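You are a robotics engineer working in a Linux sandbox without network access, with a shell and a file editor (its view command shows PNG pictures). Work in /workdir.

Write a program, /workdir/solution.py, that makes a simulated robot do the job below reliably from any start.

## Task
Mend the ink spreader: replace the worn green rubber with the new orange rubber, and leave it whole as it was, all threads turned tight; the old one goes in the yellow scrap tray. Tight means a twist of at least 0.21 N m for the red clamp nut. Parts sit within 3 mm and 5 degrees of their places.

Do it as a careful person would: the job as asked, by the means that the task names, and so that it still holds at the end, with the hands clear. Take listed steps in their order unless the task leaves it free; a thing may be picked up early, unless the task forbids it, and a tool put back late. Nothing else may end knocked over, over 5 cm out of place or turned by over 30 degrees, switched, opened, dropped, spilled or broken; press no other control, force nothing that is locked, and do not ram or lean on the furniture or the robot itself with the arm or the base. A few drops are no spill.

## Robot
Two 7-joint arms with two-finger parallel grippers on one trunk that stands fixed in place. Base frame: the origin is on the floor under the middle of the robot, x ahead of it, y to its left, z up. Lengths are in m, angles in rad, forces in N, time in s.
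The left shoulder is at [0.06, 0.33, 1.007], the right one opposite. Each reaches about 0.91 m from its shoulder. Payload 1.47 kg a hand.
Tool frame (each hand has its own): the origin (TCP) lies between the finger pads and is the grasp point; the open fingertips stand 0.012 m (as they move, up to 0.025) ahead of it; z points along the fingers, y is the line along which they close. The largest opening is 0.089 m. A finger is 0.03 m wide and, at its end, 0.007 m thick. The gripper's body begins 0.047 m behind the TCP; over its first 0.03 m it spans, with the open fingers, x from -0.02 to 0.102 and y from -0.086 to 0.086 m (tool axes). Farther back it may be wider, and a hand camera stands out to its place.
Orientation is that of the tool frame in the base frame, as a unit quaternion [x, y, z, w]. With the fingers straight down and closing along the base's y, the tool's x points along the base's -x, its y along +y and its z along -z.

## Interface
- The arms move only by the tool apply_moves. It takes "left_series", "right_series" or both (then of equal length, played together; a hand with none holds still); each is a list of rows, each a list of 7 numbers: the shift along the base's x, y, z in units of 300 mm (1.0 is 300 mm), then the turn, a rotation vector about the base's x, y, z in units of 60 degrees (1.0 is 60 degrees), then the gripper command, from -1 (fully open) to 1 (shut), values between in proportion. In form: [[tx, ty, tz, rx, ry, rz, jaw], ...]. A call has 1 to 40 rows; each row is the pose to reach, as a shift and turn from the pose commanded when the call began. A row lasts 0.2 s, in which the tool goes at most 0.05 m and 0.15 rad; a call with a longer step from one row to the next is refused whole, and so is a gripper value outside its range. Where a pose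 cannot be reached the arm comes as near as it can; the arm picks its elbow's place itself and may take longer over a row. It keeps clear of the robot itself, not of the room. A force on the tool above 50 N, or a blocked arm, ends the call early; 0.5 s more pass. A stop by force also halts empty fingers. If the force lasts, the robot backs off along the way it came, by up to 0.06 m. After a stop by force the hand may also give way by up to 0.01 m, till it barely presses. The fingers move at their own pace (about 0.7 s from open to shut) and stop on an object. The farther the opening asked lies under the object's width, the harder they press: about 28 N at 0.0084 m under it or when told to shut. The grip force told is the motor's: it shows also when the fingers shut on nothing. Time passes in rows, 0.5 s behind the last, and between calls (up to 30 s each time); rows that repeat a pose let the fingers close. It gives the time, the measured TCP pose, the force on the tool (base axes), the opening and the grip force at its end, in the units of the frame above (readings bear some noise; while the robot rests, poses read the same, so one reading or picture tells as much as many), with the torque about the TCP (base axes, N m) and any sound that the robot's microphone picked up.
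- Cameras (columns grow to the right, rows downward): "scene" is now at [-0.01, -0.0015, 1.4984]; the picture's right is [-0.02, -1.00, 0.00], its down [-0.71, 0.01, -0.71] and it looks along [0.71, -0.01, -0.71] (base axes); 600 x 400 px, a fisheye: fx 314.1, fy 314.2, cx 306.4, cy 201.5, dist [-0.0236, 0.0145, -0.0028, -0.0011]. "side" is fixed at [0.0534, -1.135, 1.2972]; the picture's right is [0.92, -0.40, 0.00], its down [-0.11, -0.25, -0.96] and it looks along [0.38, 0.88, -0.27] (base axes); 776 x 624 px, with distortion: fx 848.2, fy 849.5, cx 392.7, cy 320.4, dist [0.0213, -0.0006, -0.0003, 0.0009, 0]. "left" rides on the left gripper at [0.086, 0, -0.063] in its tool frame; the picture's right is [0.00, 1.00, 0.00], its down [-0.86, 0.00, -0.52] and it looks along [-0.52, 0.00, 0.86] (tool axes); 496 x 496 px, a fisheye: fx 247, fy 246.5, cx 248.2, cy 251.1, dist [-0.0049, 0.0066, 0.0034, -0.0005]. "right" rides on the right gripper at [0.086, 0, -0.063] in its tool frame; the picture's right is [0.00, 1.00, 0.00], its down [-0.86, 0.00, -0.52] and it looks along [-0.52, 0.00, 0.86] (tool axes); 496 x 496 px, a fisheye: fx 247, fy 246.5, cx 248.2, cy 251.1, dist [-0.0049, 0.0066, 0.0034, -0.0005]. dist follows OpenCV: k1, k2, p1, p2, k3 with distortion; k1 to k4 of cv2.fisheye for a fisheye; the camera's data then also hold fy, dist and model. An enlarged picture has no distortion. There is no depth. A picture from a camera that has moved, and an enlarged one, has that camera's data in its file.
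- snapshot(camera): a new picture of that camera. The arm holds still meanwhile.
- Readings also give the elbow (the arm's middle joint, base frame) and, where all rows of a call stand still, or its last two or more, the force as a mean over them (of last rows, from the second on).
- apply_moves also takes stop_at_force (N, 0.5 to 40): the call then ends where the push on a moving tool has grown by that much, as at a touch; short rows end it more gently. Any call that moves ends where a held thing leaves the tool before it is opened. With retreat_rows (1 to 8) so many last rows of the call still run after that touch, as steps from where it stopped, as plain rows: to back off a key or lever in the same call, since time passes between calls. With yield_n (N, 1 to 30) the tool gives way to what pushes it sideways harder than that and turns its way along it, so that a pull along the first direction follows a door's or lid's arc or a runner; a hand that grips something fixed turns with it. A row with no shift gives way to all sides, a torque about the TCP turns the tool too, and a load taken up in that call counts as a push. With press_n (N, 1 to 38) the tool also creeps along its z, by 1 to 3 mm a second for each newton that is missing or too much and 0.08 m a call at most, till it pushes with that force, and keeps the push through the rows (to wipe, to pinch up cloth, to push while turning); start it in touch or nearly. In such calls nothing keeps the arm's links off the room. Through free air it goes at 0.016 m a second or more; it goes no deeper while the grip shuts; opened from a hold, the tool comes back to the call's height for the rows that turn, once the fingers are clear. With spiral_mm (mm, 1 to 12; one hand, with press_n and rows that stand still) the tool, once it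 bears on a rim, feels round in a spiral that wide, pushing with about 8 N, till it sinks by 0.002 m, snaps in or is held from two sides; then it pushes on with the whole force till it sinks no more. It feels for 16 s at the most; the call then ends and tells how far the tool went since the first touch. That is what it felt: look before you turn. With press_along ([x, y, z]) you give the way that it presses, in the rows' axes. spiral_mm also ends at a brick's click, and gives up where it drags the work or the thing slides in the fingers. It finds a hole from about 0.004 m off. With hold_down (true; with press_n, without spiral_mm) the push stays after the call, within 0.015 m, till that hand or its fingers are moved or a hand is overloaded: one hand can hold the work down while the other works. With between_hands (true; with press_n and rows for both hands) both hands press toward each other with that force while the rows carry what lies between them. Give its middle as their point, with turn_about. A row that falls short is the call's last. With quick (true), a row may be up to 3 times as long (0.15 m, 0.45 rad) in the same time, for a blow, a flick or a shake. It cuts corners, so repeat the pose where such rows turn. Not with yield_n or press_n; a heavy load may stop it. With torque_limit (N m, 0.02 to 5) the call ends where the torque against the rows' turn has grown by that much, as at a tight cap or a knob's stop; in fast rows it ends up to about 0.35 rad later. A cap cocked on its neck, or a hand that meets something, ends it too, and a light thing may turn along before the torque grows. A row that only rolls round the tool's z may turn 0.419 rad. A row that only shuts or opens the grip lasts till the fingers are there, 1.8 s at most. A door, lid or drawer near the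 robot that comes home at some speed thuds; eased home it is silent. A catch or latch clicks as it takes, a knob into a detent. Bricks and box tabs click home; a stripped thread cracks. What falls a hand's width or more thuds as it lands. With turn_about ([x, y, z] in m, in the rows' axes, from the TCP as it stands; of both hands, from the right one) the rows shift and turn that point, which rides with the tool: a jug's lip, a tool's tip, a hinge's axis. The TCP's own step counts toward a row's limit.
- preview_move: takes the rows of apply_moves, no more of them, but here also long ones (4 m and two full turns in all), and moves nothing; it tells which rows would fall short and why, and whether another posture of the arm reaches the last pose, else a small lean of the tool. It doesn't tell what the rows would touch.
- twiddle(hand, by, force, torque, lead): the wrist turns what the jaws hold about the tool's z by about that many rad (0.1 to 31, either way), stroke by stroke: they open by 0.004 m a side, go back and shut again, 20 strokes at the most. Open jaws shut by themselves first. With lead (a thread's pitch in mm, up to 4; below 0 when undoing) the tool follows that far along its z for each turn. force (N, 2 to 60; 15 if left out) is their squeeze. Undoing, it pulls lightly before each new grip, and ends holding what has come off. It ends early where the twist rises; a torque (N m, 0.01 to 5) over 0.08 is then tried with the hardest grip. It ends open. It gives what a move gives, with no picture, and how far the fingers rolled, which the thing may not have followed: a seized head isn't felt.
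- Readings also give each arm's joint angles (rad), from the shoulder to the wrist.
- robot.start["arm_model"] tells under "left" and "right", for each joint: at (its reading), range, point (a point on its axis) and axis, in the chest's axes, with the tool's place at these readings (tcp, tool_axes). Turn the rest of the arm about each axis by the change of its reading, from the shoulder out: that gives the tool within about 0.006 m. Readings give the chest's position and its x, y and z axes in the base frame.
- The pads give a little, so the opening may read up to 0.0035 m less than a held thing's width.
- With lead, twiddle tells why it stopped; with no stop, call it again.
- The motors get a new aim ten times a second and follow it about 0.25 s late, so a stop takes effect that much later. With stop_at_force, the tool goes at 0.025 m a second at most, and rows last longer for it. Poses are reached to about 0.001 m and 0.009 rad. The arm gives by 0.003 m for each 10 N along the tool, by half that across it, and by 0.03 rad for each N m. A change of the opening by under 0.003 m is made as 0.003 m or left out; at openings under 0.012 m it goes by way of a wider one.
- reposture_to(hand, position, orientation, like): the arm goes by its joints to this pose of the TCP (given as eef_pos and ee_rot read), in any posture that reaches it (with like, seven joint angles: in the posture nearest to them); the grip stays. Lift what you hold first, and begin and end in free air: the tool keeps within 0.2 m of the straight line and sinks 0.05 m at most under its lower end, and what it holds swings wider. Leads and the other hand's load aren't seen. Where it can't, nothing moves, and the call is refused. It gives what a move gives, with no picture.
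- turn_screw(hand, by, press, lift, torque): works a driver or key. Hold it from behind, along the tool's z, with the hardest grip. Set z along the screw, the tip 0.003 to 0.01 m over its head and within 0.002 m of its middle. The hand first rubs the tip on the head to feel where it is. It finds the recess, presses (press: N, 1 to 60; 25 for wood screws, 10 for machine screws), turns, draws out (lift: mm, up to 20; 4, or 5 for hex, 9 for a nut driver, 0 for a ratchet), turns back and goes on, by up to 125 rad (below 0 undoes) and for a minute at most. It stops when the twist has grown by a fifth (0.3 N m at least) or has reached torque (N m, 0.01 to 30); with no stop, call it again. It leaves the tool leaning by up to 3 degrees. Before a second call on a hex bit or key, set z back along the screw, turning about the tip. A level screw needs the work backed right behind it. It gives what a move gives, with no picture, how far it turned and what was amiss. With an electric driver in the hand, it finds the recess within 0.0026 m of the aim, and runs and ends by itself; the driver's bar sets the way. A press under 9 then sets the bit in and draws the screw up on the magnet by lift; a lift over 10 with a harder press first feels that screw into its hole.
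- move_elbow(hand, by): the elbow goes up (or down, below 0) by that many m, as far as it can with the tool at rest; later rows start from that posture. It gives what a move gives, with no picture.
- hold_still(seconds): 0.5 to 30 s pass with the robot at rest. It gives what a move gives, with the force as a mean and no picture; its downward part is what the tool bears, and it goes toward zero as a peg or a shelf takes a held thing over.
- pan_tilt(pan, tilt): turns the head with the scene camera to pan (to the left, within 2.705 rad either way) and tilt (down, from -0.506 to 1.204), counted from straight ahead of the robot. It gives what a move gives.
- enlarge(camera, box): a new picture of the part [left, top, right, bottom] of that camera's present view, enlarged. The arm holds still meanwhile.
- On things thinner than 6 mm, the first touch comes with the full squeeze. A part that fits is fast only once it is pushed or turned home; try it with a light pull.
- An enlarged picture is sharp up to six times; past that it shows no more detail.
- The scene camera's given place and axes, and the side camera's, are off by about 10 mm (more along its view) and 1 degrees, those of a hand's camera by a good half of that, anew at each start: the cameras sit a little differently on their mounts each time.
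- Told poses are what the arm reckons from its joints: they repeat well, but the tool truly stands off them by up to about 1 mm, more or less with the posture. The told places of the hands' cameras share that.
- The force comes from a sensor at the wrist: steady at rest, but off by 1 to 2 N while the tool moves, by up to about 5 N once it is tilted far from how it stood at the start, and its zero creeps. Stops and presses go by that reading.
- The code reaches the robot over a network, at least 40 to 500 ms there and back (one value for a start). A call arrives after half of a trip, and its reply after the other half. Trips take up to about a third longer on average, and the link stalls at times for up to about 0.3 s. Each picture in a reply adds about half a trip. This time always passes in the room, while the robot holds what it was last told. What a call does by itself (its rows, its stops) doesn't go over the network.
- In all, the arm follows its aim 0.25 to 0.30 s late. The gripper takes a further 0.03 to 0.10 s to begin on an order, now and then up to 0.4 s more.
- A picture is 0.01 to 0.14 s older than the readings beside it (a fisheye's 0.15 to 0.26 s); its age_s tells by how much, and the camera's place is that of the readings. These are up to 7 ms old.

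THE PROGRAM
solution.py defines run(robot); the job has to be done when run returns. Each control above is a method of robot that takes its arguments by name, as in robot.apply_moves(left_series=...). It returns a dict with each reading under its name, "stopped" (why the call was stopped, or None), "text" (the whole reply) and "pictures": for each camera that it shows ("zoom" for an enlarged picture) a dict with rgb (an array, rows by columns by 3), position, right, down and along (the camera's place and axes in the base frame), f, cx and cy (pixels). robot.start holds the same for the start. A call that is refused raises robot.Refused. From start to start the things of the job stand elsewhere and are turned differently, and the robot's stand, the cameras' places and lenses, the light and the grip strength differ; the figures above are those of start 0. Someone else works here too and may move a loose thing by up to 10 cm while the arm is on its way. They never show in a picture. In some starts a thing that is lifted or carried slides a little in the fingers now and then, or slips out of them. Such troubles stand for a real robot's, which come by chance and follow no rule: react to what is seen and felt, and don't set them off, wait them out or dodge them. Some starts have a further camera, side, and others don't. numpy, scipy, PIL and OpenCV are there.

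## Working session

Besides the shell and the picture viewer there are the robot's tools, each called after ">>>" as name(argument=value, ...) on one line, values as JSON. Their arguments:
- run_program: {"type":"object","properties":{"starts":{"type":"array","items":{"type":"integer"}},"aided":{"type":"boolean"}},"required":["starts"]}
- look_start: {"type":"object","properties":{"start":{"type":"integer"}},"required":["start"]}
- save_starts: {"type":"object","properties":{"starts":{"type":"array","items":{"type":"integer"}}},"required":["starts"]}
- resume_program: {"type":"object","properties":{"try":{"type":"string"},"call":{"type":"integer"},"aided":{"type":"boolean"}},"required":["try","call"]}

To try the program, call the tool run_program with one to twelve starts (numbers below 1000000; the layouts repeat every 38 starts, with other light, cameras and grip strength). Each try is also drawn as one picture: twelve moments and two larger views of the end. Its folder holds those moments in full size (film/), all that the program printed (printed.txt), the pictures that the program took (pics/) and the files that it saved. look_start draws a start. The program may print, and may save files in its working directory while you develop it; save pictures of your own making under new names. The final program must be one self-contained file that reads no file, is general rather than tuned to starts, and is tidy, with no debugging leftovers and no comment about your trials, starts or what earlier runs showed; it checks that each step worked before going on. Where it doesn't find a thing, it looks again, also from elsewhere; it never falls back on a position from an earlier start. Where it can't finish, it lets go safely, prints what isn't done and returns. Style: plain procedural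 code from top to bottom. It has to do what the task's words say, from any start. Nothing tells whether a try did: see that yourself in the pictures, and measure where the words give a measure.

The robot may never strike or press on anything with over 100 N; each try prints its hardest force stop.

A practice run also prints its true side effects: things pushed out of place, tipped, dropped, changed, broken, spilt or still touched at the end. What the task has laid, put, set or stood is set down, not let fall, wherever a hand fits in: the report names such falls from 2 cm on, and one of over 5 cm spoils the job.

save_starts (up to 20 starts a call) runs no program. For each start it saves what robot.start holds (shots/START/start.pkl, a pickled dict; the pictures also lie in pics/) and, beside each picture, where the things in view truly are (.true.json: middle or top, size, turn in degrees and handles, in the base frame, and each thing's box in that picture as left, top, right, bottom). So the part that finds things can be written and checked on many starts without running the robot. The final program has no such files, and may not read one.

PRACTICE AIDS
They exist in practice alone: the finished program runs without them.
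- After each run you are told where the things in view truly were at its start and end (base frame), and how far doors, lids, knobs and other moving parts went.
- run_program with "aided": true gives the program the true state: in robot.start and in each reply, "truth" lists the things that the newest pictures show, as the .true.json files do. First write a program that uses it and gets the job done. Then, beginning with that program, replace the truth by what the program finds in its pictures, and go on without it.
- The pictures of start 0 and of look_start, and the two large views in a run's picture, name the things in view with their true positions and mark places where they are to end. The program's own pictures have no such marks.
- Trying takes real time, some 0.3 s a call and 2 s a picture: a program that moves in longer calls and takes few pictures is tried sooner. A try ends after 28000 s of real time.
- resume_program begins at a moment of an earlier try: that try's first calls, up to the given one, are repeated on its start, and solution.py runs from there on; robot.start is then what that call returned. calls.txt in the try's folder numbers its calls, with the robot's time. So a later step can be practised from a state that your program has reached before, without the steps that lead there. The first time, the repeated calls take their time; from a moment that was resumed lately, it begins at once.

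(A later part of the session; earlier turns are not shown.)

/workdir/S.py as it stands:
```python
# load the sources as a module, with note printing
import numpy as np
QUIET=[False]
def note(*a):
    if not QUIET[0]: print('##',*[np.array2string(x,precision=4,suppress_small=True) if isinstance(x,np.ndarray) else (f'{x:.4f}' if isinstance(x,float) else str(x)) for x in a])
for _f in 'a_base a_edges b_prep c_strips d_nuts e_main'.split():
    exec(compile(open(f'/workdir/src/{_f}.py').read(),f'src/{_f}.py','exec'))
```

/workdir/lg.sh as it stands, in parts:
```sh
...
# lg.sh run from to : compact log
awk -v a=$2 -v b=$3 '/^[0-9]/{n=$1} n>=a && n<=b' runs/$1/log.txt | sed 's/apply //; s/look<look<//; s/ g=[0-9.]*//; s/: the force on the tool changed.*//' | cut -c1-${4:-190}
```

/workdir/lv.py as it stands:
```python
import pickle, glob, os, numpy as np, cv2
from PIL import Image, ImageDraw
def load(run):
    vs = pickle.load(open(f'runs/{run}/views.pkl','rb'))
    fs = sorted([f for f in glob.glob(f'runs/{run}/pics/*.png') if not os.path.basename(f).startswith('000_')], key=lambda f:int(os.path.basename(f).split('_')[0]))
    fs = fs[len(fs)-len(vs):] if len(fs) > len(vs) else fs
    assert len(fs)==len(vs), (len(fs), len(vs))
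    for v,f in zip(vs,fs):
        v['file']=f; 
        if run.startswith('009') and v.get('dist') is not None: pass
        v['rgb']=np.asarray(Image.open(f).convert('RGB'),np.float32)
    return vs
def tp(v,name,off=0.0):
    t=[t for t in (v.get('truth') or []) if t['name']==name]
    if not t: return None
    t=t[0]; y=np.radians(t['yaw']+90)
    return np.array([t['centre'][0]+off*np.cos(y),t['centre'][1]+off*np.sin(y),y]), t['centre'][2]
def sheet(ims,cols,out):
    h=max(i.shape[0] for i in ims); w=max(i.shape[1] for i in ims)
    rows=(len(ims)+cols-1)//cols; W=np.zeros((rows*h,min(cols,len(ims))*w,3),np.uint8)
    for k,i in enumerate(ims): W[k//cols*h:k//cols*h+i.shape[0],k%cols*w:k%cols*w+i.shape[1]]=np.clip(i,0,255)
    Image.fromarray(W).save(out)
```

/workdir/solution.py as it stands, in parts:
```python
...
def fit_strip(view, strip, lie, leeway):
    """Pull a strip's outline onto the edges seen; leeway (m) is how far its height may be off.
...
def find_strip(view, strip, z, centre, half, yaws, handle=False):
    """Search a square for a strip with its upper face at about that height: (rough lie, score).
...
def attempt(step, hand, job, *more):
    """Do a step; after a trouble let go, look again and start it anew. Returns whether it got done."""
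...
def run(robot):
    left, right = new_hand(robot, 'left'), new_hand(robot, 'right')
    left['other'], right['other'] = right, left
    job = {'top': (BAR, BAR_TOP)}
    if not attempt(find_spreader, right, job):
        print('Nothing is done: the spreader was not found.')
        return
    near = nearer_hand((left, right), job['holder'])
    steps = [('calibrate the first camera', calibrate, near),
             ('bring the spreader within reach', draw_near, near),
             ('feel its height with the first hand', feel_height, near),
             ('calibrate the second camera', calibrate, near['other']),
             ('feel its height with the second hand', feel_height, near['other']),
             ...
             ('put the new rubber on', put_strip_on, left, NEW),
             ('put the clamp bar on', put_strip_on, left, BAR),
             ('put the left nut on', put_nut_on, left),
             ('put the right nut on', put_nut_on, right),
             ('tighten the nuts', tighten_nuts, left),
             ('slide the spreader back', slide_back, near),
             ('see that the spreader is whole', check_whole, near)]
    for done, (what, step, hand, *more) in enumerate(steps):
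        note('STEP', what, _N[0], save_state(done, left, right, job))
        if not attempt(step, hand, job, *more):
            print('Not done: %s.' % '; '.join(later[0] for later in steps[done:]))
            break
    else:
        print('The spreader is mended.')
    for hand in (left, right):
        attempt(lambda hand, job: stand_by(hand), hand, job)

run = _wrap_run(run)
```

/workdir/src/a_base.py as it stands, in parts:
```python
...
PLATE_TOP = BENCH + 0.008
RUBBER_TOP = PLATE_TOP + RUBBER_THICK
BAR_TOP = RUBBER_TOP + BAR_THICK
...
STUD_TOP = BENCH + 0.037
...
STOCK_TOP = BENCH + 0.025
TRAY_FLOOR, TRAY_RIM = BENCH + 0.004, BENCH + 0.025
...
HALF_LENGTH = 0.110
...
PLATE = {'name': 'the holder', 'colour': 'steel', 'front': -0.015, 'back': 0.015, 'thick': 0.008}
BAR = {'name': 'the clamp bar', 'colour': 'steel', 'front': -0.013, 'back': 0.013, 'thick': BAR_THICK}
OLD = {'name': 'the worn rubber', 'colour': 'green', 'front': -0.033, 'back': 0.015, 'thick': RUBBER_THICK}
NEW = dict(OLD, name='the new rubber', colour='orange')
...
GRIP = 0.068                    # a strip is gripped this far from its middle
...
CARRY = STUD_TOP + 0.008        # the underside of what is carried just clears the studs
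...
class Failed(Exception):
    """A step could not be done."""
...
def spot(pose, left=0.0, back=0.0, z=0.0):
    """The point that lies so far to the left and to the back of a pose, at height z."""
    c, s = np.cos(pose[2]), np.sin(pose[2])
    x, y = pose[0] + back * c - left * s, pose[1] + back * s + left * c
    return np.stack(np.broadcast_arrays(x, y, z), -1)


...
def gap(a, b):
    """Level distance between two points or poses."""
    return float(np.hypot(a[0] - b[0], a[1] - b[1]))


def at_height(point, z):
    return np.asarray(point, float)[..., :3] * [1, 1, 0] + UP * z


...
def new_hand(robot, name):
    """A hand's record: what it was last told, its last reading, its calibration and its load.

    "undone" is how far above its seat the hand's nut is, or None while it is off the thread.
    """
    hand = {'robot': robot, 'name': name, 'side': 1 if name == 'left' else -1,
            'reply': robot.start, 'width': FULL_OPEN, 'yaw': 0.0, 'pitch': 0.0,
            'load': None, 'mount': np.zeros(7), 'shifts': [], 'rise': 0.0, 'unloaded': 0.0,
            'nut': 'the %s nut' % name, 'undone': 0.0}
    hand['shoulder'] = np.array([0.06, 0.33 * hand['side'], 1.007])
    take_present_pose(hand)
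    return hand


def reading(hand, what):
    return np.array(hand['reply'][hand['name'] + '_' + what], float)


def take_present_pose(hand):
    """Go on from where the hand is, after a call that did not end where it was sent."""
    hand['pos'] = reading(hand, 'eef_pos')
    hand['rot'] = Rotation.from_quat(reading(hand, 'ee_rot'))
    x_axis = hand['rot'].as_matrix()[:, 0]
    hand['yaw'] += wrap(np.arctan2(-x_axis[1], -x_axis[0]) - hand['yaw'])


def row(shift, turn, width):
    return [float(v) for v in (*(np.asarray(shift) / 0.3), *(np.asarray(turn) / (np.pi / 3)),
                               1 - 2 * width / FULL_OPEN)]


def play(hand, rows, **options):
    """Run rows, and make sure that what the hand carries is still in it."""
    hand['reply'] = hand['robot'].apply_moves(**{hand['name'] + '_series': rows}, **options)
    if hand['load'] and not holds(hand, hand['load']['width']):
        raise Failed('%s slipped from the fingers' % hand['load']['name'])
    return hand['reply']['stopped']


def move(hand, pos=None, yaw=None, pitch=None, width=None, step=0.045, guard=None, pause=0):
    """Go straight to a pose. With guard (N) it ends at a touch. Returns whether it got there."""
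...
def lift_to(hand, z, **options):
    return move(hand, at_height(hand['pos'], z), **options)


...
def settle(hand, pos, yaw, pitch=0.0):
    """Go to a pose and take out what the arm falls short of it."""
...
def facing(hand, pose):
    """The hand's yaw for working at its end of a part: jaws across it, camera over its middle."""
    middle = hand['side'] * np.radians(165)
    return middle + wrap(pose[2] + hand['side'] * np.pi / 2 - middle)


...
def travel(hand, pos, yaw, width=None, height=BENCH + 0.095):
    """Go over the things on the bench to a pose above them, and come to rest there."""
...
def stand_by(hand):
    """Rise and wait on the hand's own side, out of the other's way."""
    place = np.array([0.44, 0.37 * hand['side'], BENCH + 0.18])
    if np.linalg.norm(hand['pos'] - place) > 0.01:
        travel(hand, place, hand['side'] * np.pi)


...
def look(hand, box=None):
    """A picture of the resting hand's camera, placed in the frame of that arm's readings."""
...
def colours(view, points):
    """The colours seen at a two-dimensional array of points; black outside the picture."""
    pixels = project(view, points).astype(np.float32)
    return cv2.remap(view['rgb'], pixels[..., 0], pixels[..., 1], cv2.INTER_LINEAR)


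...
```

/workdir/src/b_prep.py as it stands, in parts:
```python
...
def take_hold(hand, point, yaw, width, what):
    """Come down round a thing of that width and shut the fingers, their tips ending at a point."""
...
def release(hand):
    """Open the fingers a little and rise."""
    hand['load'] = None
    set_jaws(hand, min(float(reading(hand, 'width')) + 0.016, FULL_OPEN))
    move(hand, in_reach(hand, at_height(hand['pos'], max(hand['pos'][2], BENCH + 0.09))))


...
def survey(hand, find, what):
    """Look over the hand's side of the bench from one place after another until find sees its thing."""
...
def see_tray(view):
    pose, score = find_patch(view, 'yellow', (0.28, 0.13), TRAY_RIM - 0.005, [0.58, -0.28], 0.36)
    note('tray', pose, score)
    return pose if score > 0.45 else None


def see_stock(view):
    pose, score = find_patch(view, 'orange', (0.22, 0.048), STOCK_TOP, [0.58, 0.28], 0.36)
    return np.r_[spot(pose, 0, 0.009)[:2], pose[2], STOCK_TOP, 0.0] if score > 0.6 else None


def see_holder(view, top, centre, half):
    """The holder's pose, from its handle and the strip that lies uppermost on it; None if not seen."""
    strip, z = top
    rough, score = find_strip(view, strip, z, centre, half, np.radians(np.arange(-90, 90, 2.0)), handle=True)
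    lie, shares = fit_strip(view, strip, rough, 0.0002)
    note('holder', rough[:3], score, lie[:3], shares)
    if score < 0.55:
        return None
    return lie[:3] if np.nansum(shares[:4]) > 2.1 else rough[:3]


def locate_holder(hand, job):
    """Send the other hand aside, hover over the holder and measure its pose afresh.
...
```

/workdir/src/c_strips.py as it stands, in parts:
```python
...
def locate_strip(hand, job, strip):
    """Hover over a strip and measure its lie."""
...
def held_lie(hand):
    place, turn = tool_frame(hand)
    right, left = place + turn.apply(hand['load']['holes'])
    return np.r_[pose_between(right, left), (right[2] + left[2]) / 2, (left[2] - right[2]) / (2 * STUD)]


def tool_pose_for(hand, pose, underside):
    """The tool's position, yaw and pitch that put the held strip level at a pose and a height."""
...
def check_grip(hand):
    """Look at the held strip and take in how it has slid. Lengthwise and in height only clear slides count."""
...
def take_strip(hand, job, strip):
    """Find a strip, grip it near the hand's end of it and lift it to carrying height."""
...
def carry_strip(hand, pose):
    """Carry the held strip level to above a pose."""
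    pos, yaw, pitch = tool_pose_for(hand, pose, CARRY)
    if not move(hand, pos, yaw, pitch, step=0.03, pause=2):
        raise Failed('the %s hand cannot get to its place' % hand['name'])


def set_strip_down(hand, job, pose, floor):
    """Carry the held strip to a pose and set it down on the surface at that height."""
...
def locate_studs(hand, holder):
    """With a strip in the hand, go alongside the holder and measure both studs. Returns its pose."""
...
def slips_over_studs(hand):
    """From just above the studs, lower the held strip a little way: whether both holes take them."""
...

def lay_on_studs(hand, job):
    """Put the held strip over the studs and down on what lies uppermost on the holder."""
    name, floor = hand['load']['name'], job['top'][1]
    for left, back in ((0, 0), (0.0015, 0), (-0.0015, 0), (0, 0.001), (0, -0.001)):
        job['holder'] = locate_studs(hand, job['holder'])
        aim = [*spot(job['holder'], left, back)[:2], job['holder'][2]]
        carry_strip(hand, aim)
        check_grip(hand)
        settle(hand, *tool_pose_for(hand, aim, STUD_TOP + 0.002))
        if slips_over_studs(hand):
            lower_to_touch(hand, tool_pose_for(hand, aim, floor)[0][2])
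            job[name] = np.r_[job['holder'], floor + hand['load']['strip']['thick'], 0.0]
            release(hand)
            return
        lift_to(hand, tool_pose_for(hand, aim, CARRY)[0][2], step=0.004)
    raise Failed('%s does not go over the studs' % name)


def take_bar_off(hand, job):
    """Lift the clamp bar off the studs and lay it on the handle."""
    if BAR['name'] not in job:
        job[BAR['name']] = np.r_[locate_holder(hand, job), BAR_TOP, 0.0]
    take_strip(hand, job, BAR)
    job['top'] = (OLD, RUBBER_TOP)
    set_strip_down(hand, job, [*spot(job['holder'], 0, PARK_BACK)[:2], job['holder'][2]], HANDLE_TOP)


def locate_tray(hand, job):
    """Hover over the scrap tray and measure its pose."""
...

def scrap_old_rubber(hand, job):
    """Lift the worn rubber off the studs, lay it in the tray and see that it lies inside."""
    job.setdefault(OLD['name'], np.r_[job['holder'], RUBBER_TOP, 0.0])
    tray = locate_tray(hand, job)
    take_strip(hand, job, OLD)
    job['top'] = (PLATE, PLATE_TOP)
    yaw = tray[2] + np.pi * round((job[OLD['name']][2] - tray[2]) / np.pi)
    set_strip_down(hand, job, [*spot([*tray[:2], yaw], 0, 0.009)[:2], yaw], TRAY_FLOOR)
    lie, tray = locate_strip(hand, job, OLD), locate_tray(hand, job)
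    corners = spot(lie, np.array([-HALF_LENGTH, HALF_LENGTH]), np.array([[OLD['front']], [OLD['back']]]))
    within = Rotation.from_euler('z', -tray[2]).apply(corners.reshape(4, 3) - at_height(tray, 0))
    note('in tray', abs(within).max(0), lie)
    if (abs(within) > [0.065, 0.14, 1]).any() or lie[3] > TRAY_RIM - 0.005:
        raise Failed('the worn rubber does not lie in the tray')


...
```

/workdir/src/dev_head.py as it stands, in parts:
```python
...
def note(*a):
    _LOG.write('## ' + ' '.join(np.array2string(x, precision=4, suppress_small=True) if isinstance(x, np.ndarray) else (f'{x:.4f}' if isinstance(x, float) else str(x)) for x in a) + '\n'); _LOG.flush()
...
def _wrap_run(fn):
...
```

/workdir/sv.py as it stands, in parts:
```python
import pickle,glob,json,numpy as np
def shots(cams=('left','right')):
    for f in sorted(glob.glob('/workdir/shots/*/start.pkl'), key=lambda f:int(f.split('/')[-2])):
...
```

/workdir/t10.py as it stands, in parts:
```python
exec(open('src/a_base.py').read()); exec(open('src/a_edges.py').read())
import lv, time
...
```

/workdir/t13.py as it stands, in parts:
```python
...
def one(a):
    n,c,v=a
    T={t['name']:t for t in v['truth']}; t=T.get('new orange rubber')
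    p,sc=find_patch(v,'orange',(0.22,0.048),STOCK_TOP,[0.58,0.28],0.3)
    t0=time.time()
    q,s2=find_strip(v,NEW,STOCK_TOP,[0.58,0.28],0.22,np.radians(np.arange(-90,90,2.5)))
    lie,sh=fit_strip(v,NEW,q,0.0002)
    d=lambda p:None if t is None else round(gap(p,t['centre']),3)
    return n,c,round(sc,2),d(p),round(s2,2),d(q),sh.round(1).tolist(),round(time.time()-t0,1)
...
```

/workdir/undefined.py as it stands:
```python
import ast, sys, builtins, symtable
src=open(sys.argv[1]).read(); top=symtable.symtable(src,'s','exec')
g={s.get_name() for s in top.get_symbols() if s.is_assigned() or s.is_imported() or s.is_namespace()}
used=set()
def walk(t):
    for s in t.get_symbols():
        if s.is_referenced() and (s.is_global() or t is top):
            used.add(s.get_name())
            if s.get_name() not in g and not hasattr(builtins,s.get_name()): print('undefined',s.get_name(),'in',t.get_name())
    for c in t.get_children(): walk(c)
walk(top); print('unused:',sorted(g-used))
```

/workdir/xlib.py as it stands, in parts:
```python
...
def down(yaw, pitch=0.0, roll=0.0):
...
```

```bash
cd /workdir; sed -i 's/find_strip(v,NEW,STOCK_TOP,\[0.58,0.28\]/find_strip(v,NEW,STOCK_TOP,[0.58,0.28,0]/' t13.py; python3 t13.py
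```

```text
patch [0.12   0.2545 0.598  0.76  ] [('10', 0.3, 0.068), ('14', 0.2, 0.374), ('54', 0.12, 0.032), ('115', 0.49, 0.04), ('124', 0.45, 0.046), ('131', 0.61, 0.046), ('380', 0.14, 0.375)]
outline [0.22  0.373 0.586 0.76 ] []
('0', 'left', 0.83, 0.002, 0.86, 0.008, [0.6, 0.3, 0.5, 0.4, 0.5, 0.5], 3.6)
('1', 'left', 0.28, 0.029, 0.37, 0.01, [0.6, 0.4, 0.2, 0.7, 0.4, 0.6], 3.4)
('2', 'left', 0.78, 0.017, 0.7, 0.004, [0.7, 0.6, 0.1, 0.7, 0.4, 0.4], 3.1)
('3', 'left', 0.83, 0.008, 0.71, 0.022, [0.5, 0.4, 0.7, 0.9, 0.4, 0.2], 3.2)
('4', 'left', 0.85, 0.005, 0.88, 0.006, [0.6, 0.5, 0.8, 1.0, 0.6, 0.6], 3.2)
('5', 'left', 0.84, 0.003, 0.77, 0.012, [0.4, 0.2, 0.0, 0.4, 0.3, 0.4], 3.3)
('014_start62', 43, 0.86, 0.004, 0.88, 0.009, [0.8, 0.8, 0.7, 0.8, 0.5, 0.4], 2.6)
('014_start72', 40, 0.85, 0.002, 0.85, 0.007, [0.9, 0.9, 0.8, 0.9, 0.6, 0.5], 2.6)
('014_start72', 61, 0.21, 0.626, 0.14, 0.262, [0.7, 0.3, 0.5, 0.0, 0.0, 0.0], 2.6)
```

```bash
cd /workdir; python3 - <<'E'
def sub(p,a,b):
    s=open(p).read(); assert s.count(a)==1,(p,a,s.count(a)); open(p,'w').write(s.replace(a,b))
sub('src/a_base.py',"""    take_present_pose(hand)
    return hand
""","""    if reading(hand, 'joint angles')[6] > 0:    # the wrist is wound the other way round
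        hand['yaw'] = hand['side'] * 2 * np.pi
    take_present_pose(hand)
    return hand
""")
s=open('src/b_prep.py').read()
sub('src/b_prep.py',s[s.index("def see_stock"):s.index("def see_holder")],'''def see_stock(view):
    lie, score = find_strip(view, NEW, STOCK_TOP, [0.58, 0.28, 0.0], 0.22, np.radians(np.arange(-90, 90, 2.5)))
    note('stock', lie, score)
    return lie if score > 0.4 else None


''')
sub('src/b_prep.py',"return pose if score > 0.45 else None","return pose if score > 0.42 else None")
p='src/c_strips.py'; s=open(p).read()
sub(p,s[s.index("def lay_on_studs"):s.index("def take_bar_off")],'''def work_down(hand):
    """Press the gripped strip lightly down the studs and let go, swaying it so that it cannot hang on them."""
    sway = [spot([0, 0, hand['yaw']], 0.002 * np.sin(phase), 0.0012 * np.sin(phase / 3))
            for phase in np.arange(1, 37) * np.pi / 3]
    play(hand, [row(shift, np.zeros(3), 0.0) for shift in sway], press_n=3)
    take_present_pose(hand)
    release(hand)


def lay_on_studs(hand, job):
    """Put the held strip over the studs and down on what lies uppermost on the holder."""
    name = hand['load']['name']
    for left, back in ((0, 0), (0.0015, 0), (-0.0015, 0), (0, 0.001), (0, -0.001)):
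        job['holder'] = locate_studs(hand, job['holder'])
        aim = [*spot(job['holder'], left, back)[:2], job['holder'][2]]
        carry_strip(hand, aim)
        check_grip(hand)
        settle(hand, *tool_pose_for(hand, aim, STUD_TOP + 0.002))
        if slips_over_studs(hand):
            note('seat at', tool_pose_for(hand, aim, job['top'][1])[0][2])
            job[name], hand['load'] = held_lie(hand), None
            work_down(hand)
            return
        lift_to(hand, tool_pose_for(hand, aim, CARRY)[0][2], step=0.004)
    raise Failed('%s does not go over the studs' % name)


def is_seated(hand, job, strip):
    """Whether a strip lies flat in its place on the holder. One that hangs on the studs is worked down."""
    holder, z = job['holder'], job['top'][1] + strip['thick']
    for last in (False, False, True):
        travel(hand, spot(holder, hand['side'] * 0.04, 0, z + 0.105), facing(hand, holder), 0.065)
        view = look(hand)
        rough, score = find_strip(view, strip, z, holder, 0.02, holder[2] + np.radians(np.arange(-4, 5, 2)))
        lie, shares = fit_strip(view, strip, rough, 0.0002)
        note('laid', (lie - np.r_[holder, z, 0]) * 1000, score, shares)
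        if score < 0.55 or gap(lie, holder) > 0.008 or abs(lie[2] - holder[2]) > 0.04:
            return False
        if (min(shares[:4]) > 0.5 and gap(lie, holder) < 0.005 and abs(lie[3] - z) < 0.002
                and abs(lie[4]) < 0.015):
            return True
        if not last:
            grip = spot(holder, hand['side'] * GRIP, (strip['front'] + strip['back']) / 2, job['top'][1] + 0.004)
            take_hold(hand, grip, facing(hand, holder), strip['back'] - strip['front'], strip['name'])
            move(hand, pitch=-0.03)
            work_down(hand)
    return False


''')
s=open(p).read()
sub(p,s[s.index("def scrap_old_rubber"):],'''def lies_in_tray(hand, job):
    """Look whether the worn rubber lies on the tray's floor, all of it inside the rim."""
    lie, tray = locate_strip(hand, job, OLD), locate_tray(hand, job)
    corners = spot(lie, np.array([-HALF_LENGTH, HALF_LENGTH]), np.array([[OLD['front']], [OLD['back']]]))
    within = Rotation.from_euler('z', -tray[2]).apply(corners.reshape(4, 3) - at_height(tray, 0))
    note('in tray', abs(within).max(0), lie)
    return (abs(within) < [0.065, 0.14, 1]).all() and lie[3] < TRAY_RIM - 0.005


def scrap_old_rubber(hand, job):
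    """Lift the worn rubber off the studs and lay it in the tray."""
    job.setdefault(OLD['name'], np.r_[job['holder'], RUBBER_TOP, 0.0])
    tray = locate_tray(hand, job)
    if gap(job[OLD['name']], tray) < 0.1 and lies_in_tray(hand, job):
        return
    take_strip(hand, job, OLD)
    job['top'] = (PLATE, PLATE_TOP)
    yaw = tray[2] + np.pi * round((job[OLD['name']][2] - tray[2]) / np.pi)
    set_strip_down(hand, job, [*spot([*tray[:2], yaw], 0, 0.009)[:2], yaw], TRAY_FLOOR)
    if not lies_in_tray(hand, job):
        raise Failed('the worn rubber does not lie in the tray')


def put_strip_on(hand, job, strip):
    """Fetch a strip and lay it over the studs."""
    name = strip['name']
    if name not in job:
        stand_by(hand['other'])
        job[name] = survey(hand, see_stock, name)
    if gap(job[name], job['holder']) > 0.04:
        locate_holder(hand, job)
    if gap(job[name], job['holder']) > 0.01 or not is_seated(hand, job, strip):
        take_strip(hand, job, strip)
        lay_on_studs(hand, job)
        if not is_seated(hand, job, strip):
            raise Failed('%s does not lie in its place' % name)
    job['top'] = (strip, job['top'][1] + strip['thick'])
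''')
E
cat > build.py <<'E'
#!/usr/bin/env python3
"""build.py dev [run stateNo [extra.py]] | final"""
import sys,re,base64,subprocess
parts=[open(f'/workdir/src/{f}.py').read() for f in 'a_base a_edges b_prep c_strips d_nuts e_main'.split()]
if sys.argv[1]=='final':
    s=''.join(parts)
    s=''.join(l for l in s.splitlines(True) if not l.lstrip().startswith('note('))
else:
    s=parts[0]+open('/workdir/src/dev_head.py').read()+''.join(parts[1:])
    if len(sys.argv)>2:
        blob=base64.b64encode(open(f'/workdir/runs/{sys.argv[2]}/state{int(sys.argv[3]):02d}.pkl','rb').read()).decode()
        s=s.replace("    if not attempt(find_spreader, right, job):","    start_at = restore(left, right, job)\n    if False:")
        s=s.replace("        note('STEP'","        if done < start_at: continue\n        if done == start_at and 'extra' in globals() and extra(left, right, job): return\n        note('STEP'")
        s+=f'''
def restore(left, right, job):
    import base64
    k, l, r, j = _pickle.loads(base64.b64decode({blob!r}))
    left.update(l); right.update(r); job.update(j)
    job['top'] = ({{x['name']: x for x in (PLATE, BAR, OLD, NEW)}}[job['top'][0]['name']], job['top'][1])
    return k
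'''
        if len(sys.argv)>4: s+=open(sys.argv[4]).read()
    s+='\n\nrun = _wrap_run(run)\n'
open('/workdir/solution.py','w').write(s)
subprocess.run('cd /workdir; python3 -m py_compile solution.py && python3 undefined.py solution.py; wc -l solution.py',shell=True)
E
chmod +x build.py; ./build.py dev
```

```text
unused: []
1375 solution.py
```

>>> run_program(starts=[38,54,62,72], aided=true)

```text
start 38: the program ran to its end; ended at 1017 s after 663 calls; force stops 0; side effects: none; picture: runs/018_start38/film.png
truly, at the start (base frame, m): spreader holder middle [0.624, -0.012, 0.868], turned -73.0 degrees; new orange rubber middle [0.542, 0.289, 0.87], turned -84.0 degrees; clamp bar middle [0.589, -0.022, 0.871], turned -73.0 degrees; red clamp nut middle [0.568, 0.047, 0.881], turned -73.0 degrees; red clamp nut middle [0.61, -0.091, 0.881], turned -73.0 degrees; worn green rubber middle [0.58, -0.025, 0.862], turned -73.0 degrees; scrap top [0.552, -0.3, 0.854], turned -90.0 degrees; rubber stock board middle [0.542, 0.289, 0.858], turned -84.0 degrees; yellow scrap tray middle [0.552, -0.3, 0.862], turned -90.0 degrees
truly, at the end (base frame, m): spreader holder middle [0.617, -0.007, 0.868], turned -75.0 degrees; new orange rubber middle [0.573, -0.019, 0.862], turned -75.0 degrees; clamp bar middle [0.581, -0.017, 0.871], turned -75.0 degrees; red clamp nut middle [0.563, 0.053, 0.881], turned 158.0 degrees; red clamp nut middle [0.601, -0.086, 0.881], turned -61.0 degrees; worn green rubber middle [0.551, -0.301, 0.858], turned -90.0 degrees; scrap top [0.552, -0.3, 0.854], turned -90.0 degrees; yellow scrap tray middle [0.552, -0.3, 0.862], turned -90.0 degrees; rubber stock board middle [0.542, 0.289, 0.858], turned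 -84.0 degrees; first near wing screw middle [0.388, -0.646, 0.875], turned to 0.0 degrees (shut 0.0, open 180.0); first near register stop middle [0.392, -0.646, 0.843], slid to 0.0 (shut -0.04, open 0.04); front panel of the first station middle [0.627, -0.632, 0.85], its own corners [[0.588, -0.475, 0.85], [0.584, -0.775, 0.85], [0.69, -0.799, 0.85], [0.702, -0.481, 0.85]], 100% lying open; small squeegee middle [0.737, 0.62, 0.884], turned -90.0 degrees
truly, parts that move: first near wing screw turns from 0 (shut) to 180 (open) degrees: 0 at the start, 0 to 0 on the way, 0 at the end; first near register stop slides from -40 (shut) to 40 (open) mm: 0 at the start, 0 to 0 on the way, 0 at the end
Trouble: the clamp bar does not lie in its place.
The spreader is mended.

start 54: the program ran to its end; ended at 1039 s after 754 calls; force stops 0; side effects: none; picture: runs/018_start54/film.png
truly, at the start (base frame, m): spreader holder middle [0.669, -0.085, 0.868], turned -140.0 degrees; new orange rubber middle [0.66, 0.235, 0.87], turned -80.0 degrees; clamp bar middle [0.645, -0.057, 0.871], turned -140.0 degrees; red clamp nut middle [0.7, -0.01, 0.881], turned -140.0 degrees; red clamp nut middle [0.59, -0.104, 0.881], turned -140.0 degrees; worn green rubber middle [0.639, -0.05, 0.862], turned -140.0 degrees; scrap top [0.652, -0.35, 0.854], turned -90.0 degrees; yellow scrap tray middle [0.652, -0.35, 0.862], turned -90.0 degrees
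truly, at the end (base frame, m): spreader holder middle [0.667, -0.082, 0.868], turned -139.0 degrees; new orange rubber middle [0.638, -0.048, 0.862], turned -139.0 degrees; clamp bar middle [0.643, -0.055, 0.871], turned -139.0 degrees; red clamp nut middle [0.697, -0.007, 0.881], turned 60.0 degrees; red clamp nut middle [0.589, -0.102, 0.881], turned -160.0 degrees; worn green rubber middle [0.652, -0.352, 0.858], turned -91.0 degrees; scrap top [0.652, -0.35, 0.854], turned -90.0 degrees; yellow scrap tray middle [0.652, -0.35, 0.862], turned -90.0 degrees; rubber stock board middle [0.66, 0.235, 0.858], turned -80.0 degrees; first near wing screw middle [0.488, -0.696, 0.875], turned to 0.0 degrees (shut 0.0, open 180.0); first near register stop middle [0.492, -0.696, 0.843], slid to 0.0 (shut -0.04, open 0.04)
truly, parts that move: first near register stop slides from -40 (shut) to 40 (open) mm: 0 at the start, 0 to 0 on the way, 0 at the end; first near wing screw turns from 0 (shut) to 180 (open) degrees: 0 at the start, 0 to 0 on the way, 0 at the end
Trouble: the spreader did not slide to its place.
Trouble: the spreader did not slide to its place.
Trouble: the spreader did not slide to its place.
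Trouble: the clamp bar does not lie in its place.
The spreader is mended.

start 62: the program ran to its end; ended at 1065 s after 643 calls; force stops 0; side effects: none; picture: runs/018_start62/film.png
truly, at the start (base frame, m): spreader holder middle [0.726, 0.09, 0.868], turned -97.0 degrees; new orange rubber middle [0.643, 0.372, 0.87], turned -93.0 degrees; clamp bar middle [0.69, 0.095, 0.871], turned -97.0 degrees; red clamp nut middle [0.698, 0.166, 0.881], turned -97.0 degrees; red clamp nut middle [0.681, 0.023, 0.881], turned -97.0 degrees; worn green rubber middle [0.681, 0.096, 0.862], turned -97.0 degrees; scrap top [0.631, -0.186, 0.854], turned -88.0 degrees; yellow scrap tray middle [0.631, -0.186, 0.862], turned -88.0 degrees
truly, at the end (base frame, m): spreader holder middle [0.725, 0.089, 0.868], turned -98.0 degrees; new orange rubber middle [0.68, 0.095, 0.862], turned -98.0 degrees; clamp bar middle [0.688, 0.094, 0.871], turned -98.0 degrees; red clamp nut middle [0.699, 0.166, 0.881], turned 101.0 degrees; red clamp nut middle [0.678, 0.023, 0.881], turned -120.0 degrees; worn green rubber middle [0.631, -0.188, 0.858], turned -87.0 degrees; scrap top [0.632, -0.186, 0.854], turned -88.0 degrees; first near wing screw middle [0.488, -0.546, 0.875], turned to 0.0 degrees (shut 0.0, open 180.0); first near register stop middle [0.492, -0.546, 0.843], slid to 0.0 (shut -0.04, open 0.04); rubber stock board middle [0.643, 0.372, 0.858], turned -93.0 degrees; yellow scrap tray middle [0.632, -0.186, 0.862], turned -88.0 degrees; front panel of the first station middle [0.727, -0.532, 0.85], its own corners [[0.688, -0.375, 0.85], [0.684, -0.675, 0.85], [0.79, -0.699, 0.85], [0.802, -0.381, 0.85]], 100% lying open
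truly, parts that move: first near wing screw turns from 0 (shut) to 180 (open) degrees: 0 at the start, 0 to 0 on the way, 0 at the end; first near register stop slides from -40 (shut) to 40 (open) mm: 0 at the start, 0 to 0 on the way, 0 at the end
The spreader is mended.

start 72: the program ran to its end; ended at 838 s after 490 calls; force stops 0; side effects: none; picture: runs/018_start72/film.png
truly, at the start (base frame, m): spreader holder middle [0.552, 0.001, 0.868], turned -50.0 degrees; new orange rubber middle [0.504, 0.28, 0.87], turned -84.0 degrees; clamp bar middle [0.524, -0.022, 0.871], turned -50.0 degrees; red clamp nut middle [0.478, 0.033, 0.881], turned -50.0 degrees; red clamp nut middle [0.57, -0.078, 0.881], turned -50.0 degrees; worn green rubber middle [0.517, -0.028, 0.862], turned -50.0 degrees; scrap top [0.503, -0.288, 0.854], turned -94.0 degrees; yellow scrap tray middle [0.503, -0.288, 0.862], turned -94.0 degrees; rubber stock board middle [0.504, 0.28, 0.858], turned -84.0 degrees
truly, at the end (base frame, m): spreader holder middle [0.546, 0.005, 0.868], turned -50.0 degrees; new orange rubber middle [0.511, -0.024, 0.862], turned -50.0 degrees; clamp bar middle [0.517, -0.018, 0.871], turned -49.0 degrees; red clamp nut middle [0.516, 0.082, 0.856], turned -92.0 degrees; red clamp nut middle [0.625, -0.05, 0.856], turned 27.0 degrees; worn green rubber middle [0.504, -0.288, 0.858], turned -92.0 degrees; scrap top [0.503, -0.288, 0.854], turned -94.0 degrees; yellow scrap tray middle [0.503, -0.288, 0.862], turned -94.0 degrees; rubber stock board middle [0.504, 0.28, 0.858], turned -84.0 degrees; first near wing screw middle [0.338, -0.646, 0.875], turned to 0.0 degrees (shut 0.0, open 180.0); front panel of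 the first station middle [0.577, -0.632, 0.85], its own corners [[0.538, -0.475, 0.85], [0.534, -0.775, 0.85], [0.64, -0.799, 0.85], [0.652, -0.481, 0.85]], 100% lying open; first near register stop middle [0.342, -0.646, 0.843], slid to 0.0 (shut -0.04, open 0.04); small squeegee middle [0.687, 0.62, 0.884], turned -90.0 degrees; middle panel of the first station middle [0.739, -0.647, 0.85], its own corners [[0.7, -0.492, 0.85], [0.697, -0.79, 0.85], [0.801, -0.81, 0.85], [0.814, -0.5, 0.85]], 100% lying open
truly, parts that move: first near wing screw turns from 0 (shut) to 180 (open) degrees: 0 at the start, 0 to 0 on the way, 0 at the end; first near register stop slides from -40 (shut) to 40 (open) mm: 0 at the start, 0 to 0 on the way, 0 at the end
Trouble: the clamp bar does not lie in its place.
Trouble: the clamp bar was not gripped.
Trouble: the clamp bar was not gripped.
Trouble: a stud is not to be seen.
Trouble: the clamp bar does not sit in the fingers as it should.
Not done: put the clamp bar on; put the left nut on; put the right nut on; tighten the nuts; slide the spreader back; see that the spreader is whole.
```

```bash
cd /workdir; for r in 38 54 62 72; do echo "=== $r"; awk '/STEP put the new/{f=1} /STEP put the left/{f=0} f' runs/018_start$r/log.txt | grep 'work_down<\|laid\|seat at\|PRINT\|STEP\|truth.*\(bar\|new\).*\|push' | grep -v 'release\|0\.899\|0\.9\]\|0\.901' | sed 's/apply //; s/ g=[0-9.]*//; s/ q7=[-0-9.]*//' | cut -c1-215 | head -44; done
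```

```text
=== 38
## STEP put the new rubber on 218 368.2000
## push -0.4000 0.1432
## push 0.1000 0.0583
## push -0.2000 0.0927
## seat at 0.8814
253 work_down<lay_on_studs<put_strip_on l t=423.0 p=[0.5545, 0.0378, 0.882] yaw=109.3 pit=-0.2 F=[0.9, -1.4, 0.6] T=[0.15, 0.13, 0.01] w=0.0464
      truth: new [0.577, -0.026, 0.862] -71/0; bar [0.643, -0.003, 0.876] -71/0
## laid [-0.6531 -0.0077  3.6963  0.1413  0.504 ] 0.8456 [1.     1.     1.     1.     0.7083 0.5   ]
## STEP put the clamp bar on 258 427.8000
      truth: bar [0.586, -0.022, 0.898] -71/0
## push 0.3000 0.0640
## push 0.4000 0.0539
## push 0.5000 0.0520
## seat at 0.8916
291 work_down<lay_on_studs<put_strip_on l t=471.3 p=[0.5622, 0.0423, 0.8918] yaw=109.3 pit=-0.0 F=[1.1, -0.7, 0.4] T=[0.19, 0.09, -0.01] w=0.026
      truth: holder [0.62, -0.012, 0.868] -71/0; new [0.577, -0.027, 0.862] -71/0; bar [0.586, -0.023, 0.871] -71/0
## laid [ 0.1506  1.4671 -0.5261 -0.8736 -5.5864] 0.8230 [0.7639 0.5    0.7778 1.     0.1667 0.4583]
302 work_down<is_seated<put_strip_on l t=491.5 p=[0.5632, 0.0408, 0.8939] yaw=109.5 pit=-1.5 F=[1.8, -2.4, 2.9] T=[0.17, 0.19, 0.03] w=0.026
      truth: new [0.578, -0.026, 0.862] -71/0; bar [0.586, -0.022, 0.871] -70/0
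## laid [ 0.4158  1.6872  5.6801 -0.055  -5.3284] 0.8246 [0.875  0.3056 1.     1.     0.4167 0.5   ]
313 work_down<is_seated<put_strip_on l t=511.4 p=[0.5619, 0.0415, 0.8942] yaw=109.5 pit=-2.0 F=[1.3, -1.0, 1.5] T=[0.22, 0.08, -0.01] w=0.026
      truth: holder [0.62, -0.01, 0.868] -71/0; new [0.577, -0.025, 0.862] -70/0; bar [0.585, -0.022, 0.871] -70/0
## laid [-0.8871  0.3231  3.1091 -0.0005 -0.0238] 0.8221 [0.9167 0.5    1.     1.     0.5417 0.75  ]
## PRINT Trouble: the clamp bar does not lie in its place.
## laid [-0.7981  0.9476  3.633   0.2584  2.9972] 0.8207 [0.9167 0.4028 1.     1.     0.5    0.7083]
326 work_down<is_seated<put_strip_on l t=533.8 p=[0.5628, 0.0422, 0.8947] yaw=109.4 pit=-1.9 F=[2.1, -1.8, 0.7] T=[0.18, 0.11, -0.02] w=0.026
      truth: holder [0.62, -0.009, 0.868] -71/0; new [0.577, -0.024, 0.862] -70/0; bar [0.585, -0.021, 0.871] -71/0
## laid [-0.7261  2.8032 -0.1564  0.0576  0.8814] 0.8150 [0.875  0.375  1.     1.     0.5417 0.6667]
337 work_down<is_seated<put_strip_on l t=555.1 p=[0.5625, 0.0392, 0.8946] yaw=109.4 pit=-1.7 F=[1.6, -2.2, 2.2] T=[0.21, 0.17, 0.02] w=0.026
      truth: holder [0.619, -0.008, 0.868] -71/0; new [0.577, -0.023, 0.862] -70/0; bar [0.584, -0.02, 0.871] -71/0
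## laid [-1.643   2.915   2.2723  0.0323 -0.185 ] 0.8221 [0.9722 0.7639 1.     1.     0.6667 0.5833]
=== 54
## STEP put the new rubber on 263 407.2000
      truth: new [0.66, 0.235, 0.871] -81/0
## push -0.4000 0.0436
## push -0.2000 0.0300
## push -0.2000 0.0316
## seat at 0.8834
298 work_down<lay_on_studs<put_strip_on l t=456.7 p=[0.5788, 0.0196, 0.8838] yaw=71.0 pit=0.2 F=[0.8, -1.9, 1.2] T=[0.2, 0.02, -0.05] w=0.0465
      truth: new [0.557, -0.044, 0.862] -109/0
## laid [ 1.2853  0.2916  0.6508 -0.1892 -0.2782] 0.8257 [1.     0.9722 1.     1.     0.8333 0.5417]
## STEP put the clamp bar on 303 460.7000
      truth: bar [0.622, -0.066, 0.876] -109/0
      truth: bar [0.613, -0.063, 0.898] -109/0
      truth: bar [0.596, -0.11, 0.898] -109/0
      truth: bar [0.565, -0.047, 0.898] -109/0
## push -0.2000 0.0100
## push -0.1000 0.0361
## push -0.2000 0.0735
## seat at 0.8929
335 work_down<lay_on_studs<put_strip_on l t=498.0 p=[0.5877, 0.0184, 0.8925] yaw=70.6 pit=-0.2 F=[1.0, -1.7, 0.6] T=[0.22, 0.0, -0.04] w=0.026
      truth: new [0.558, -0.044, 0.862] -109/0; bar [0.566, -0.047, 0.871] -109/0
## laid [ 0.3581  1.1255 -1.8749 -0.4291 -1.4481] 0.8510 [0.875  0.0972 0.75   0.9722 0.5833 0.5417]
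346 work_down<is_seated<put_strip_on l t=517.0 p=[0.5866, 0.0166, 0.8958] yaw=70.6 pit=-1.7 F=[0.3, -2.2, 2.4] T=[0.26, 0.0, -0.01] w=0.026
      truth: holder [0.599, -0.058, 0.868] -109/0; new [0.557, -0.043, 0.862] -109/0
## laid [ 0.285   2.0333 -5.2113 -0.5135 -9.9246] 0.8408 [0.9167 0.1389 0.9444 1.     0.5417 0.6667]
357 work_down<is_seated<put_strip_on l t=536.3 p=[0.5872, 0.0188, 0.8953] yaw=70.6 pit=-1.8 F=[1.5, -2.2, 0.7] T=[0.19, -0.01, 0.0] w=0.026
      truth: holder [0.6, -0.058, 0.868] -110/0; new [0.558, -0.043, 0.862] -110/0; bar [0.565, -0.045, 0.871] -109/0
## laid [-0.4022  2.1161 -6.6025 -0.603  -0.7706] 0.8487 [0.9861 0.9861 0.3889 1.     0.5833 0.5   ]
## PRINT Trouble: the clamp bar does not lie in its place.
## laid [-0.3526  2.1176 -7.129  -0.0274 -1.1189] 0.8464 [1.     0.9028 0.3056 1.     0.7083 0.75  ]
      truth: holder [0.6, -0.057, 0.868] -110/0; new [0.558, -0.041, 0.862] -110/0; bar [0.566, -0.044, 0.871] -110/0
## laid [ 0.5793  3.5591 -9.0872 -0.6407 -0.5341] 0.8404 [0.9722 0.5833 0.9167 1.     0.75   0.5417]
=== 62
## STEP put the new rubber on 232 420.3000
      truth: new [0.643, 0.372, 0.871] -93/0
## push 0.0000 0.0141
## push 0.0000 0.0173
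## push 0.1000 0.0100
## seat at 0.8822
267 work_down<lay_on_studs<put_strip_on l t=478.9 p=[0.572, 0.1593, 0.882] yaw=83.0 pit=-0.0 F=[0.2, -1.1, 2.1] T=[0.14, -0.06, -0.03] w=0.0464
      truth: holder [0.61, 0.087, 0.868] -97/0; new [0.564, 0.092, 0.862] -97/0
## laid [-0.1024 -1.2629 -0.6868  0.0962  0.3793] 0.8494 [1.     0.9861 0.8611 0.3333 0.4583 0.25  ]
278 work_down<is_seated<put_strip_on l t=500.4 p=[0.5723, 0.1611, 0.8848] yaw=82.9 pit=-1.9 F=[1.0, -1.0, 2.1] T=[-0.04, -0.08, -0.04] w=0.0464
## laid [-0.0215 -1.3235 -0.1676 -0.4803 -2.8605] 0.8569 [1.     0.9583 0.75   1.     0.6667 0.4167]
## STEP put the clamp bar on 283 505.7000
      truth: bar [0.632, 0.085, 0.876] -97/0
      truth: bar [0.622, 0.085, 0.898] -97/0
      truth: bar [0.616, 0.036, 0.898] -97/0
## push 0.2000 0.0224
## push 0.1000 0.0200
## push 0.1000 0.0300
## seat at 0.8931
316 work_down<lay_on_studs<put_strip_on l t=553.1 p=[0.5803, 0.1595, 0.8929] yaw=82.9 pit=0.1 F=[0.2, -0.8, 0.1] T=[0.12, 0.0, -0.05] w=0.0261
      truth: bar [0.572, 0.092, 0.871] -97/0
## laid [-0.3208  0.5728  1.4451 -0.0223 -7.1752] 0.8403 [1.     0.5833 1.     1.     0.7083 0.5833]
=== 72
## STEP put the new rubber on 217 392.2000
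      truth: new [0.504, 0.279, 0.871] -84/0
## push 0.9000 0.2343
## push 3.4000 0.5099
## push 0.0000 0.1122
## push -0.1000 0.0640
## push 0.1000 0.0300
## seat at 0.8825
272 work_down<lay_on_studs<put_strip_on l t=475.0 p=[0.4712, 0.0237, 0.8823] yaw=130.5 pit=0.1 F=[0.4, -1.8, 0.1] T=[0.17, 0.11, 0.03] w=0.0465
      truth: holder [0.55, 0.001, 0.868] -50/0; new [0.516, -0.028, 0.862] -50/0; bar [0.569, 0.016, 0.876] -50/0
## laid [-0.9367  0.4935  2.7261  0.2322  0.2633] 0.8344 [1.     0.9861 0.8333 1.     0.7917 0.5417]
## STEP put the clamp bar on 277 479.8000
      truth: bar [0.521, -0.024, 0.898] -50/0
## push 0.4000 0.0678
## push 0.2000 0.0648
## push 0.0000 0.0224
## seat at 0.8923
309 work_down<lay_on_studs<put_strip_on l t=526.2 p=[0.4784, 0.0289, 0.8925] yaw=130.4 pit=0.3 F=[1.8, -2.6, 2.0] T=[0.32, 0.03, -0.01] w=0.0259
      truth: holder [0.55, 0.0, 0.868] -50/0; new [0.515, -0.029, 0.862] -50/0; bar [0.522, -0.023, 0.871] -50/0
## laid [-0.3767  0.5762  0.6658  0.1914  0.6977] 0.8614 [0.8611 0.125  1.     1.     0.4167 0.75  ]
320 work_down<is_seated<put_strip_on l t=548.6 p=[0.4765, 0.0292, 0.8948] yaw=130.7 pit=-1.5 F=[-0.8, -1.1, 2.8] T=[0.22, 0.09, -0.04] w=0.0259
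      truth: holder [0.549, 0.001, 0.868] -50/0; new [0.514, -0.028, 0.862] -50/0; bar [0.521, -0.022, 0.871] -49/0
## laid [-1.1925  2.2053  6.0645 -0.5459 -0.1814] 0.8504 [0.5556 0.3472 0.1944 1.     0.375  0.5417]
331 work_down<is_seated<put_strip_on l t=570.9 p=[0.4783, 0.0272, 0.8959] yaw=130.7 pit=-1.7 F=[0.8, -3.1, 1.8] T=[0.17, 0.1, -0.01] w=0.0259
## laid [-1.071   2.3967 -1.5752 -1.078  -1.8524] 0.8511 [0.375  0.3194 0.9722 1.     0.5    0.5   ]
## PRINT Trouble: the clamp bar does not lie in its place.
## laid [-1.6557  2.2598  6.9996 -0.055   0.0495] 0.8513 [0.6111 0.0972 0.1667 1.     0.125  0.5417]
344 work_down<is_seated<put_strip_on l t=593.4 p=[0.4776, 0.0287, 0.8955] yaw=130.7 pit=-1.7 F=[-0.1, -2.3, 0.6] T=[0.15, 0.04, 0.01] w=0.0259
      truth: holder [0.549, 0.002, 0.868] -50/0; new [0.514, -0.027, 0.862] -50/0; bar [0.52, -0.021, 0.871] -49/0
## laid [-2.0161  3.0606  6.1339 -0.0793 -0.2789] 0.8460 [0.5972 0.125  1.     1.     0.3333 0.75  ]
355 work_down<is_seated<put_strip_on l t=614.6 p=[0.478, 0.0284, 0.8948] yaw=130.8 pit=-1.6 F=[0.2, -0.6, 2.8] T=[0.13, 0.04, -0.02] w=0.0259
      truth: holder [0.548, 0.003, 0.868] -50/0; new [0.514, -0.026, 0.862] -50/0; bar [0.52, -0.02, 0.871] -49/0
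## laid [-2.5903  3.6818  6.4322 -0.3249 -0.4913] 0.8573 [0.5417 0.1528 1.     1.     0.4583 0.5417]
## PRINT Trouble: the clamp bar was not gripped.
## laid [-2.2928  3.1611  8.6089 -0.3499 -2.0111] 0.8486 [0.5972 0.0972 0.9167 1.     0.25   0.7083]
377 work_down<is_seated<put_strip_on l t=651.9 p=[0.4785, 0.0283, 0.8962] yaw=130.7 pit=-1.7 F=[0.6, -3.3, 2.1] T=[0.23, 0.09, 0.03] w=0.0259
## laid [-1.9033  4.3852  0.9777 -0.6238 -3.3608] 0.8617 [0.4444 0.5417 1.     1.     0.5833 0.4583]
388 work_down<is_seated<put_strip_on l t=673.8 p=[0.4776, 0.0289, 0.895] yaw=130.7 pit=-1.7 F=[0.6, -3.2, 1.8] T=[0.21, 0.11, -0.02] w=0.0259
      truth: holder [0.547, 0.004, 0.868] -50/0; new [0.513, -0.026, 0.862] -50/0; bar [0.519, -0.019, 0.871] -49/0
## laid [-3.0029  4.6432  7.8471 -0.6248 -0.6911] 0.8618 [0.7083 0.2778 1.     1.     0.3333 0.4583]
## PRINT Trouble: the clamp bar was not gripped.
      truth: holder [0.548, 0.004, 0.868] -50/0; new [0.513, -0.025, 0.862] -50/0; bar [0.519, -0.019, 0.871] -50/0
## laid [-2.4858  5.2131 -0.7122 -0.8555 -1.267 ] 0.8555 [0.5417 0.4583 1.     1.     0.4583 0.4583]
410 work_down<is_seated<put_strip_on l t=714.7 p=[0.4778, 0.028, 0.895] yaw=130.9 pit=-2.0 F=[1.7, -2.3, 2.3] T=[0.16, 0.09, 0.02] w=0.0259
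```

```bash
cd /workdir; cat > t14.py <<'E'
import S; from S import *
from lv import *
ims=[]
for run in ('018_start38','018_start54','018_start72','014_start72'):
    vs=load(run)
    ids=[i for i,v in enumerate(vs) if ('is_seated' in v['who'] or (run[:3]=='014' and v['call']==297)) and tp(v,'clamp bar') and gap(tp(v,'clamp bar')[0],tp(v,'new orange rubber')[0])<0.02]
    v=vs[ids[0]]; pose,z=tp(v,'clamp bar')
    L,B=np.meshgrid(np.arange(-0.125,0.125,0.0002),np.arange(-0.04,0.03,0.0002)*-1)
    ims.append(colours(v,spot(pose,L,B-0.01,BAR_TOP)))
sheet(ims,1,'viz/a.png')
E
python3 t14.py
```

```text
(no output)
```

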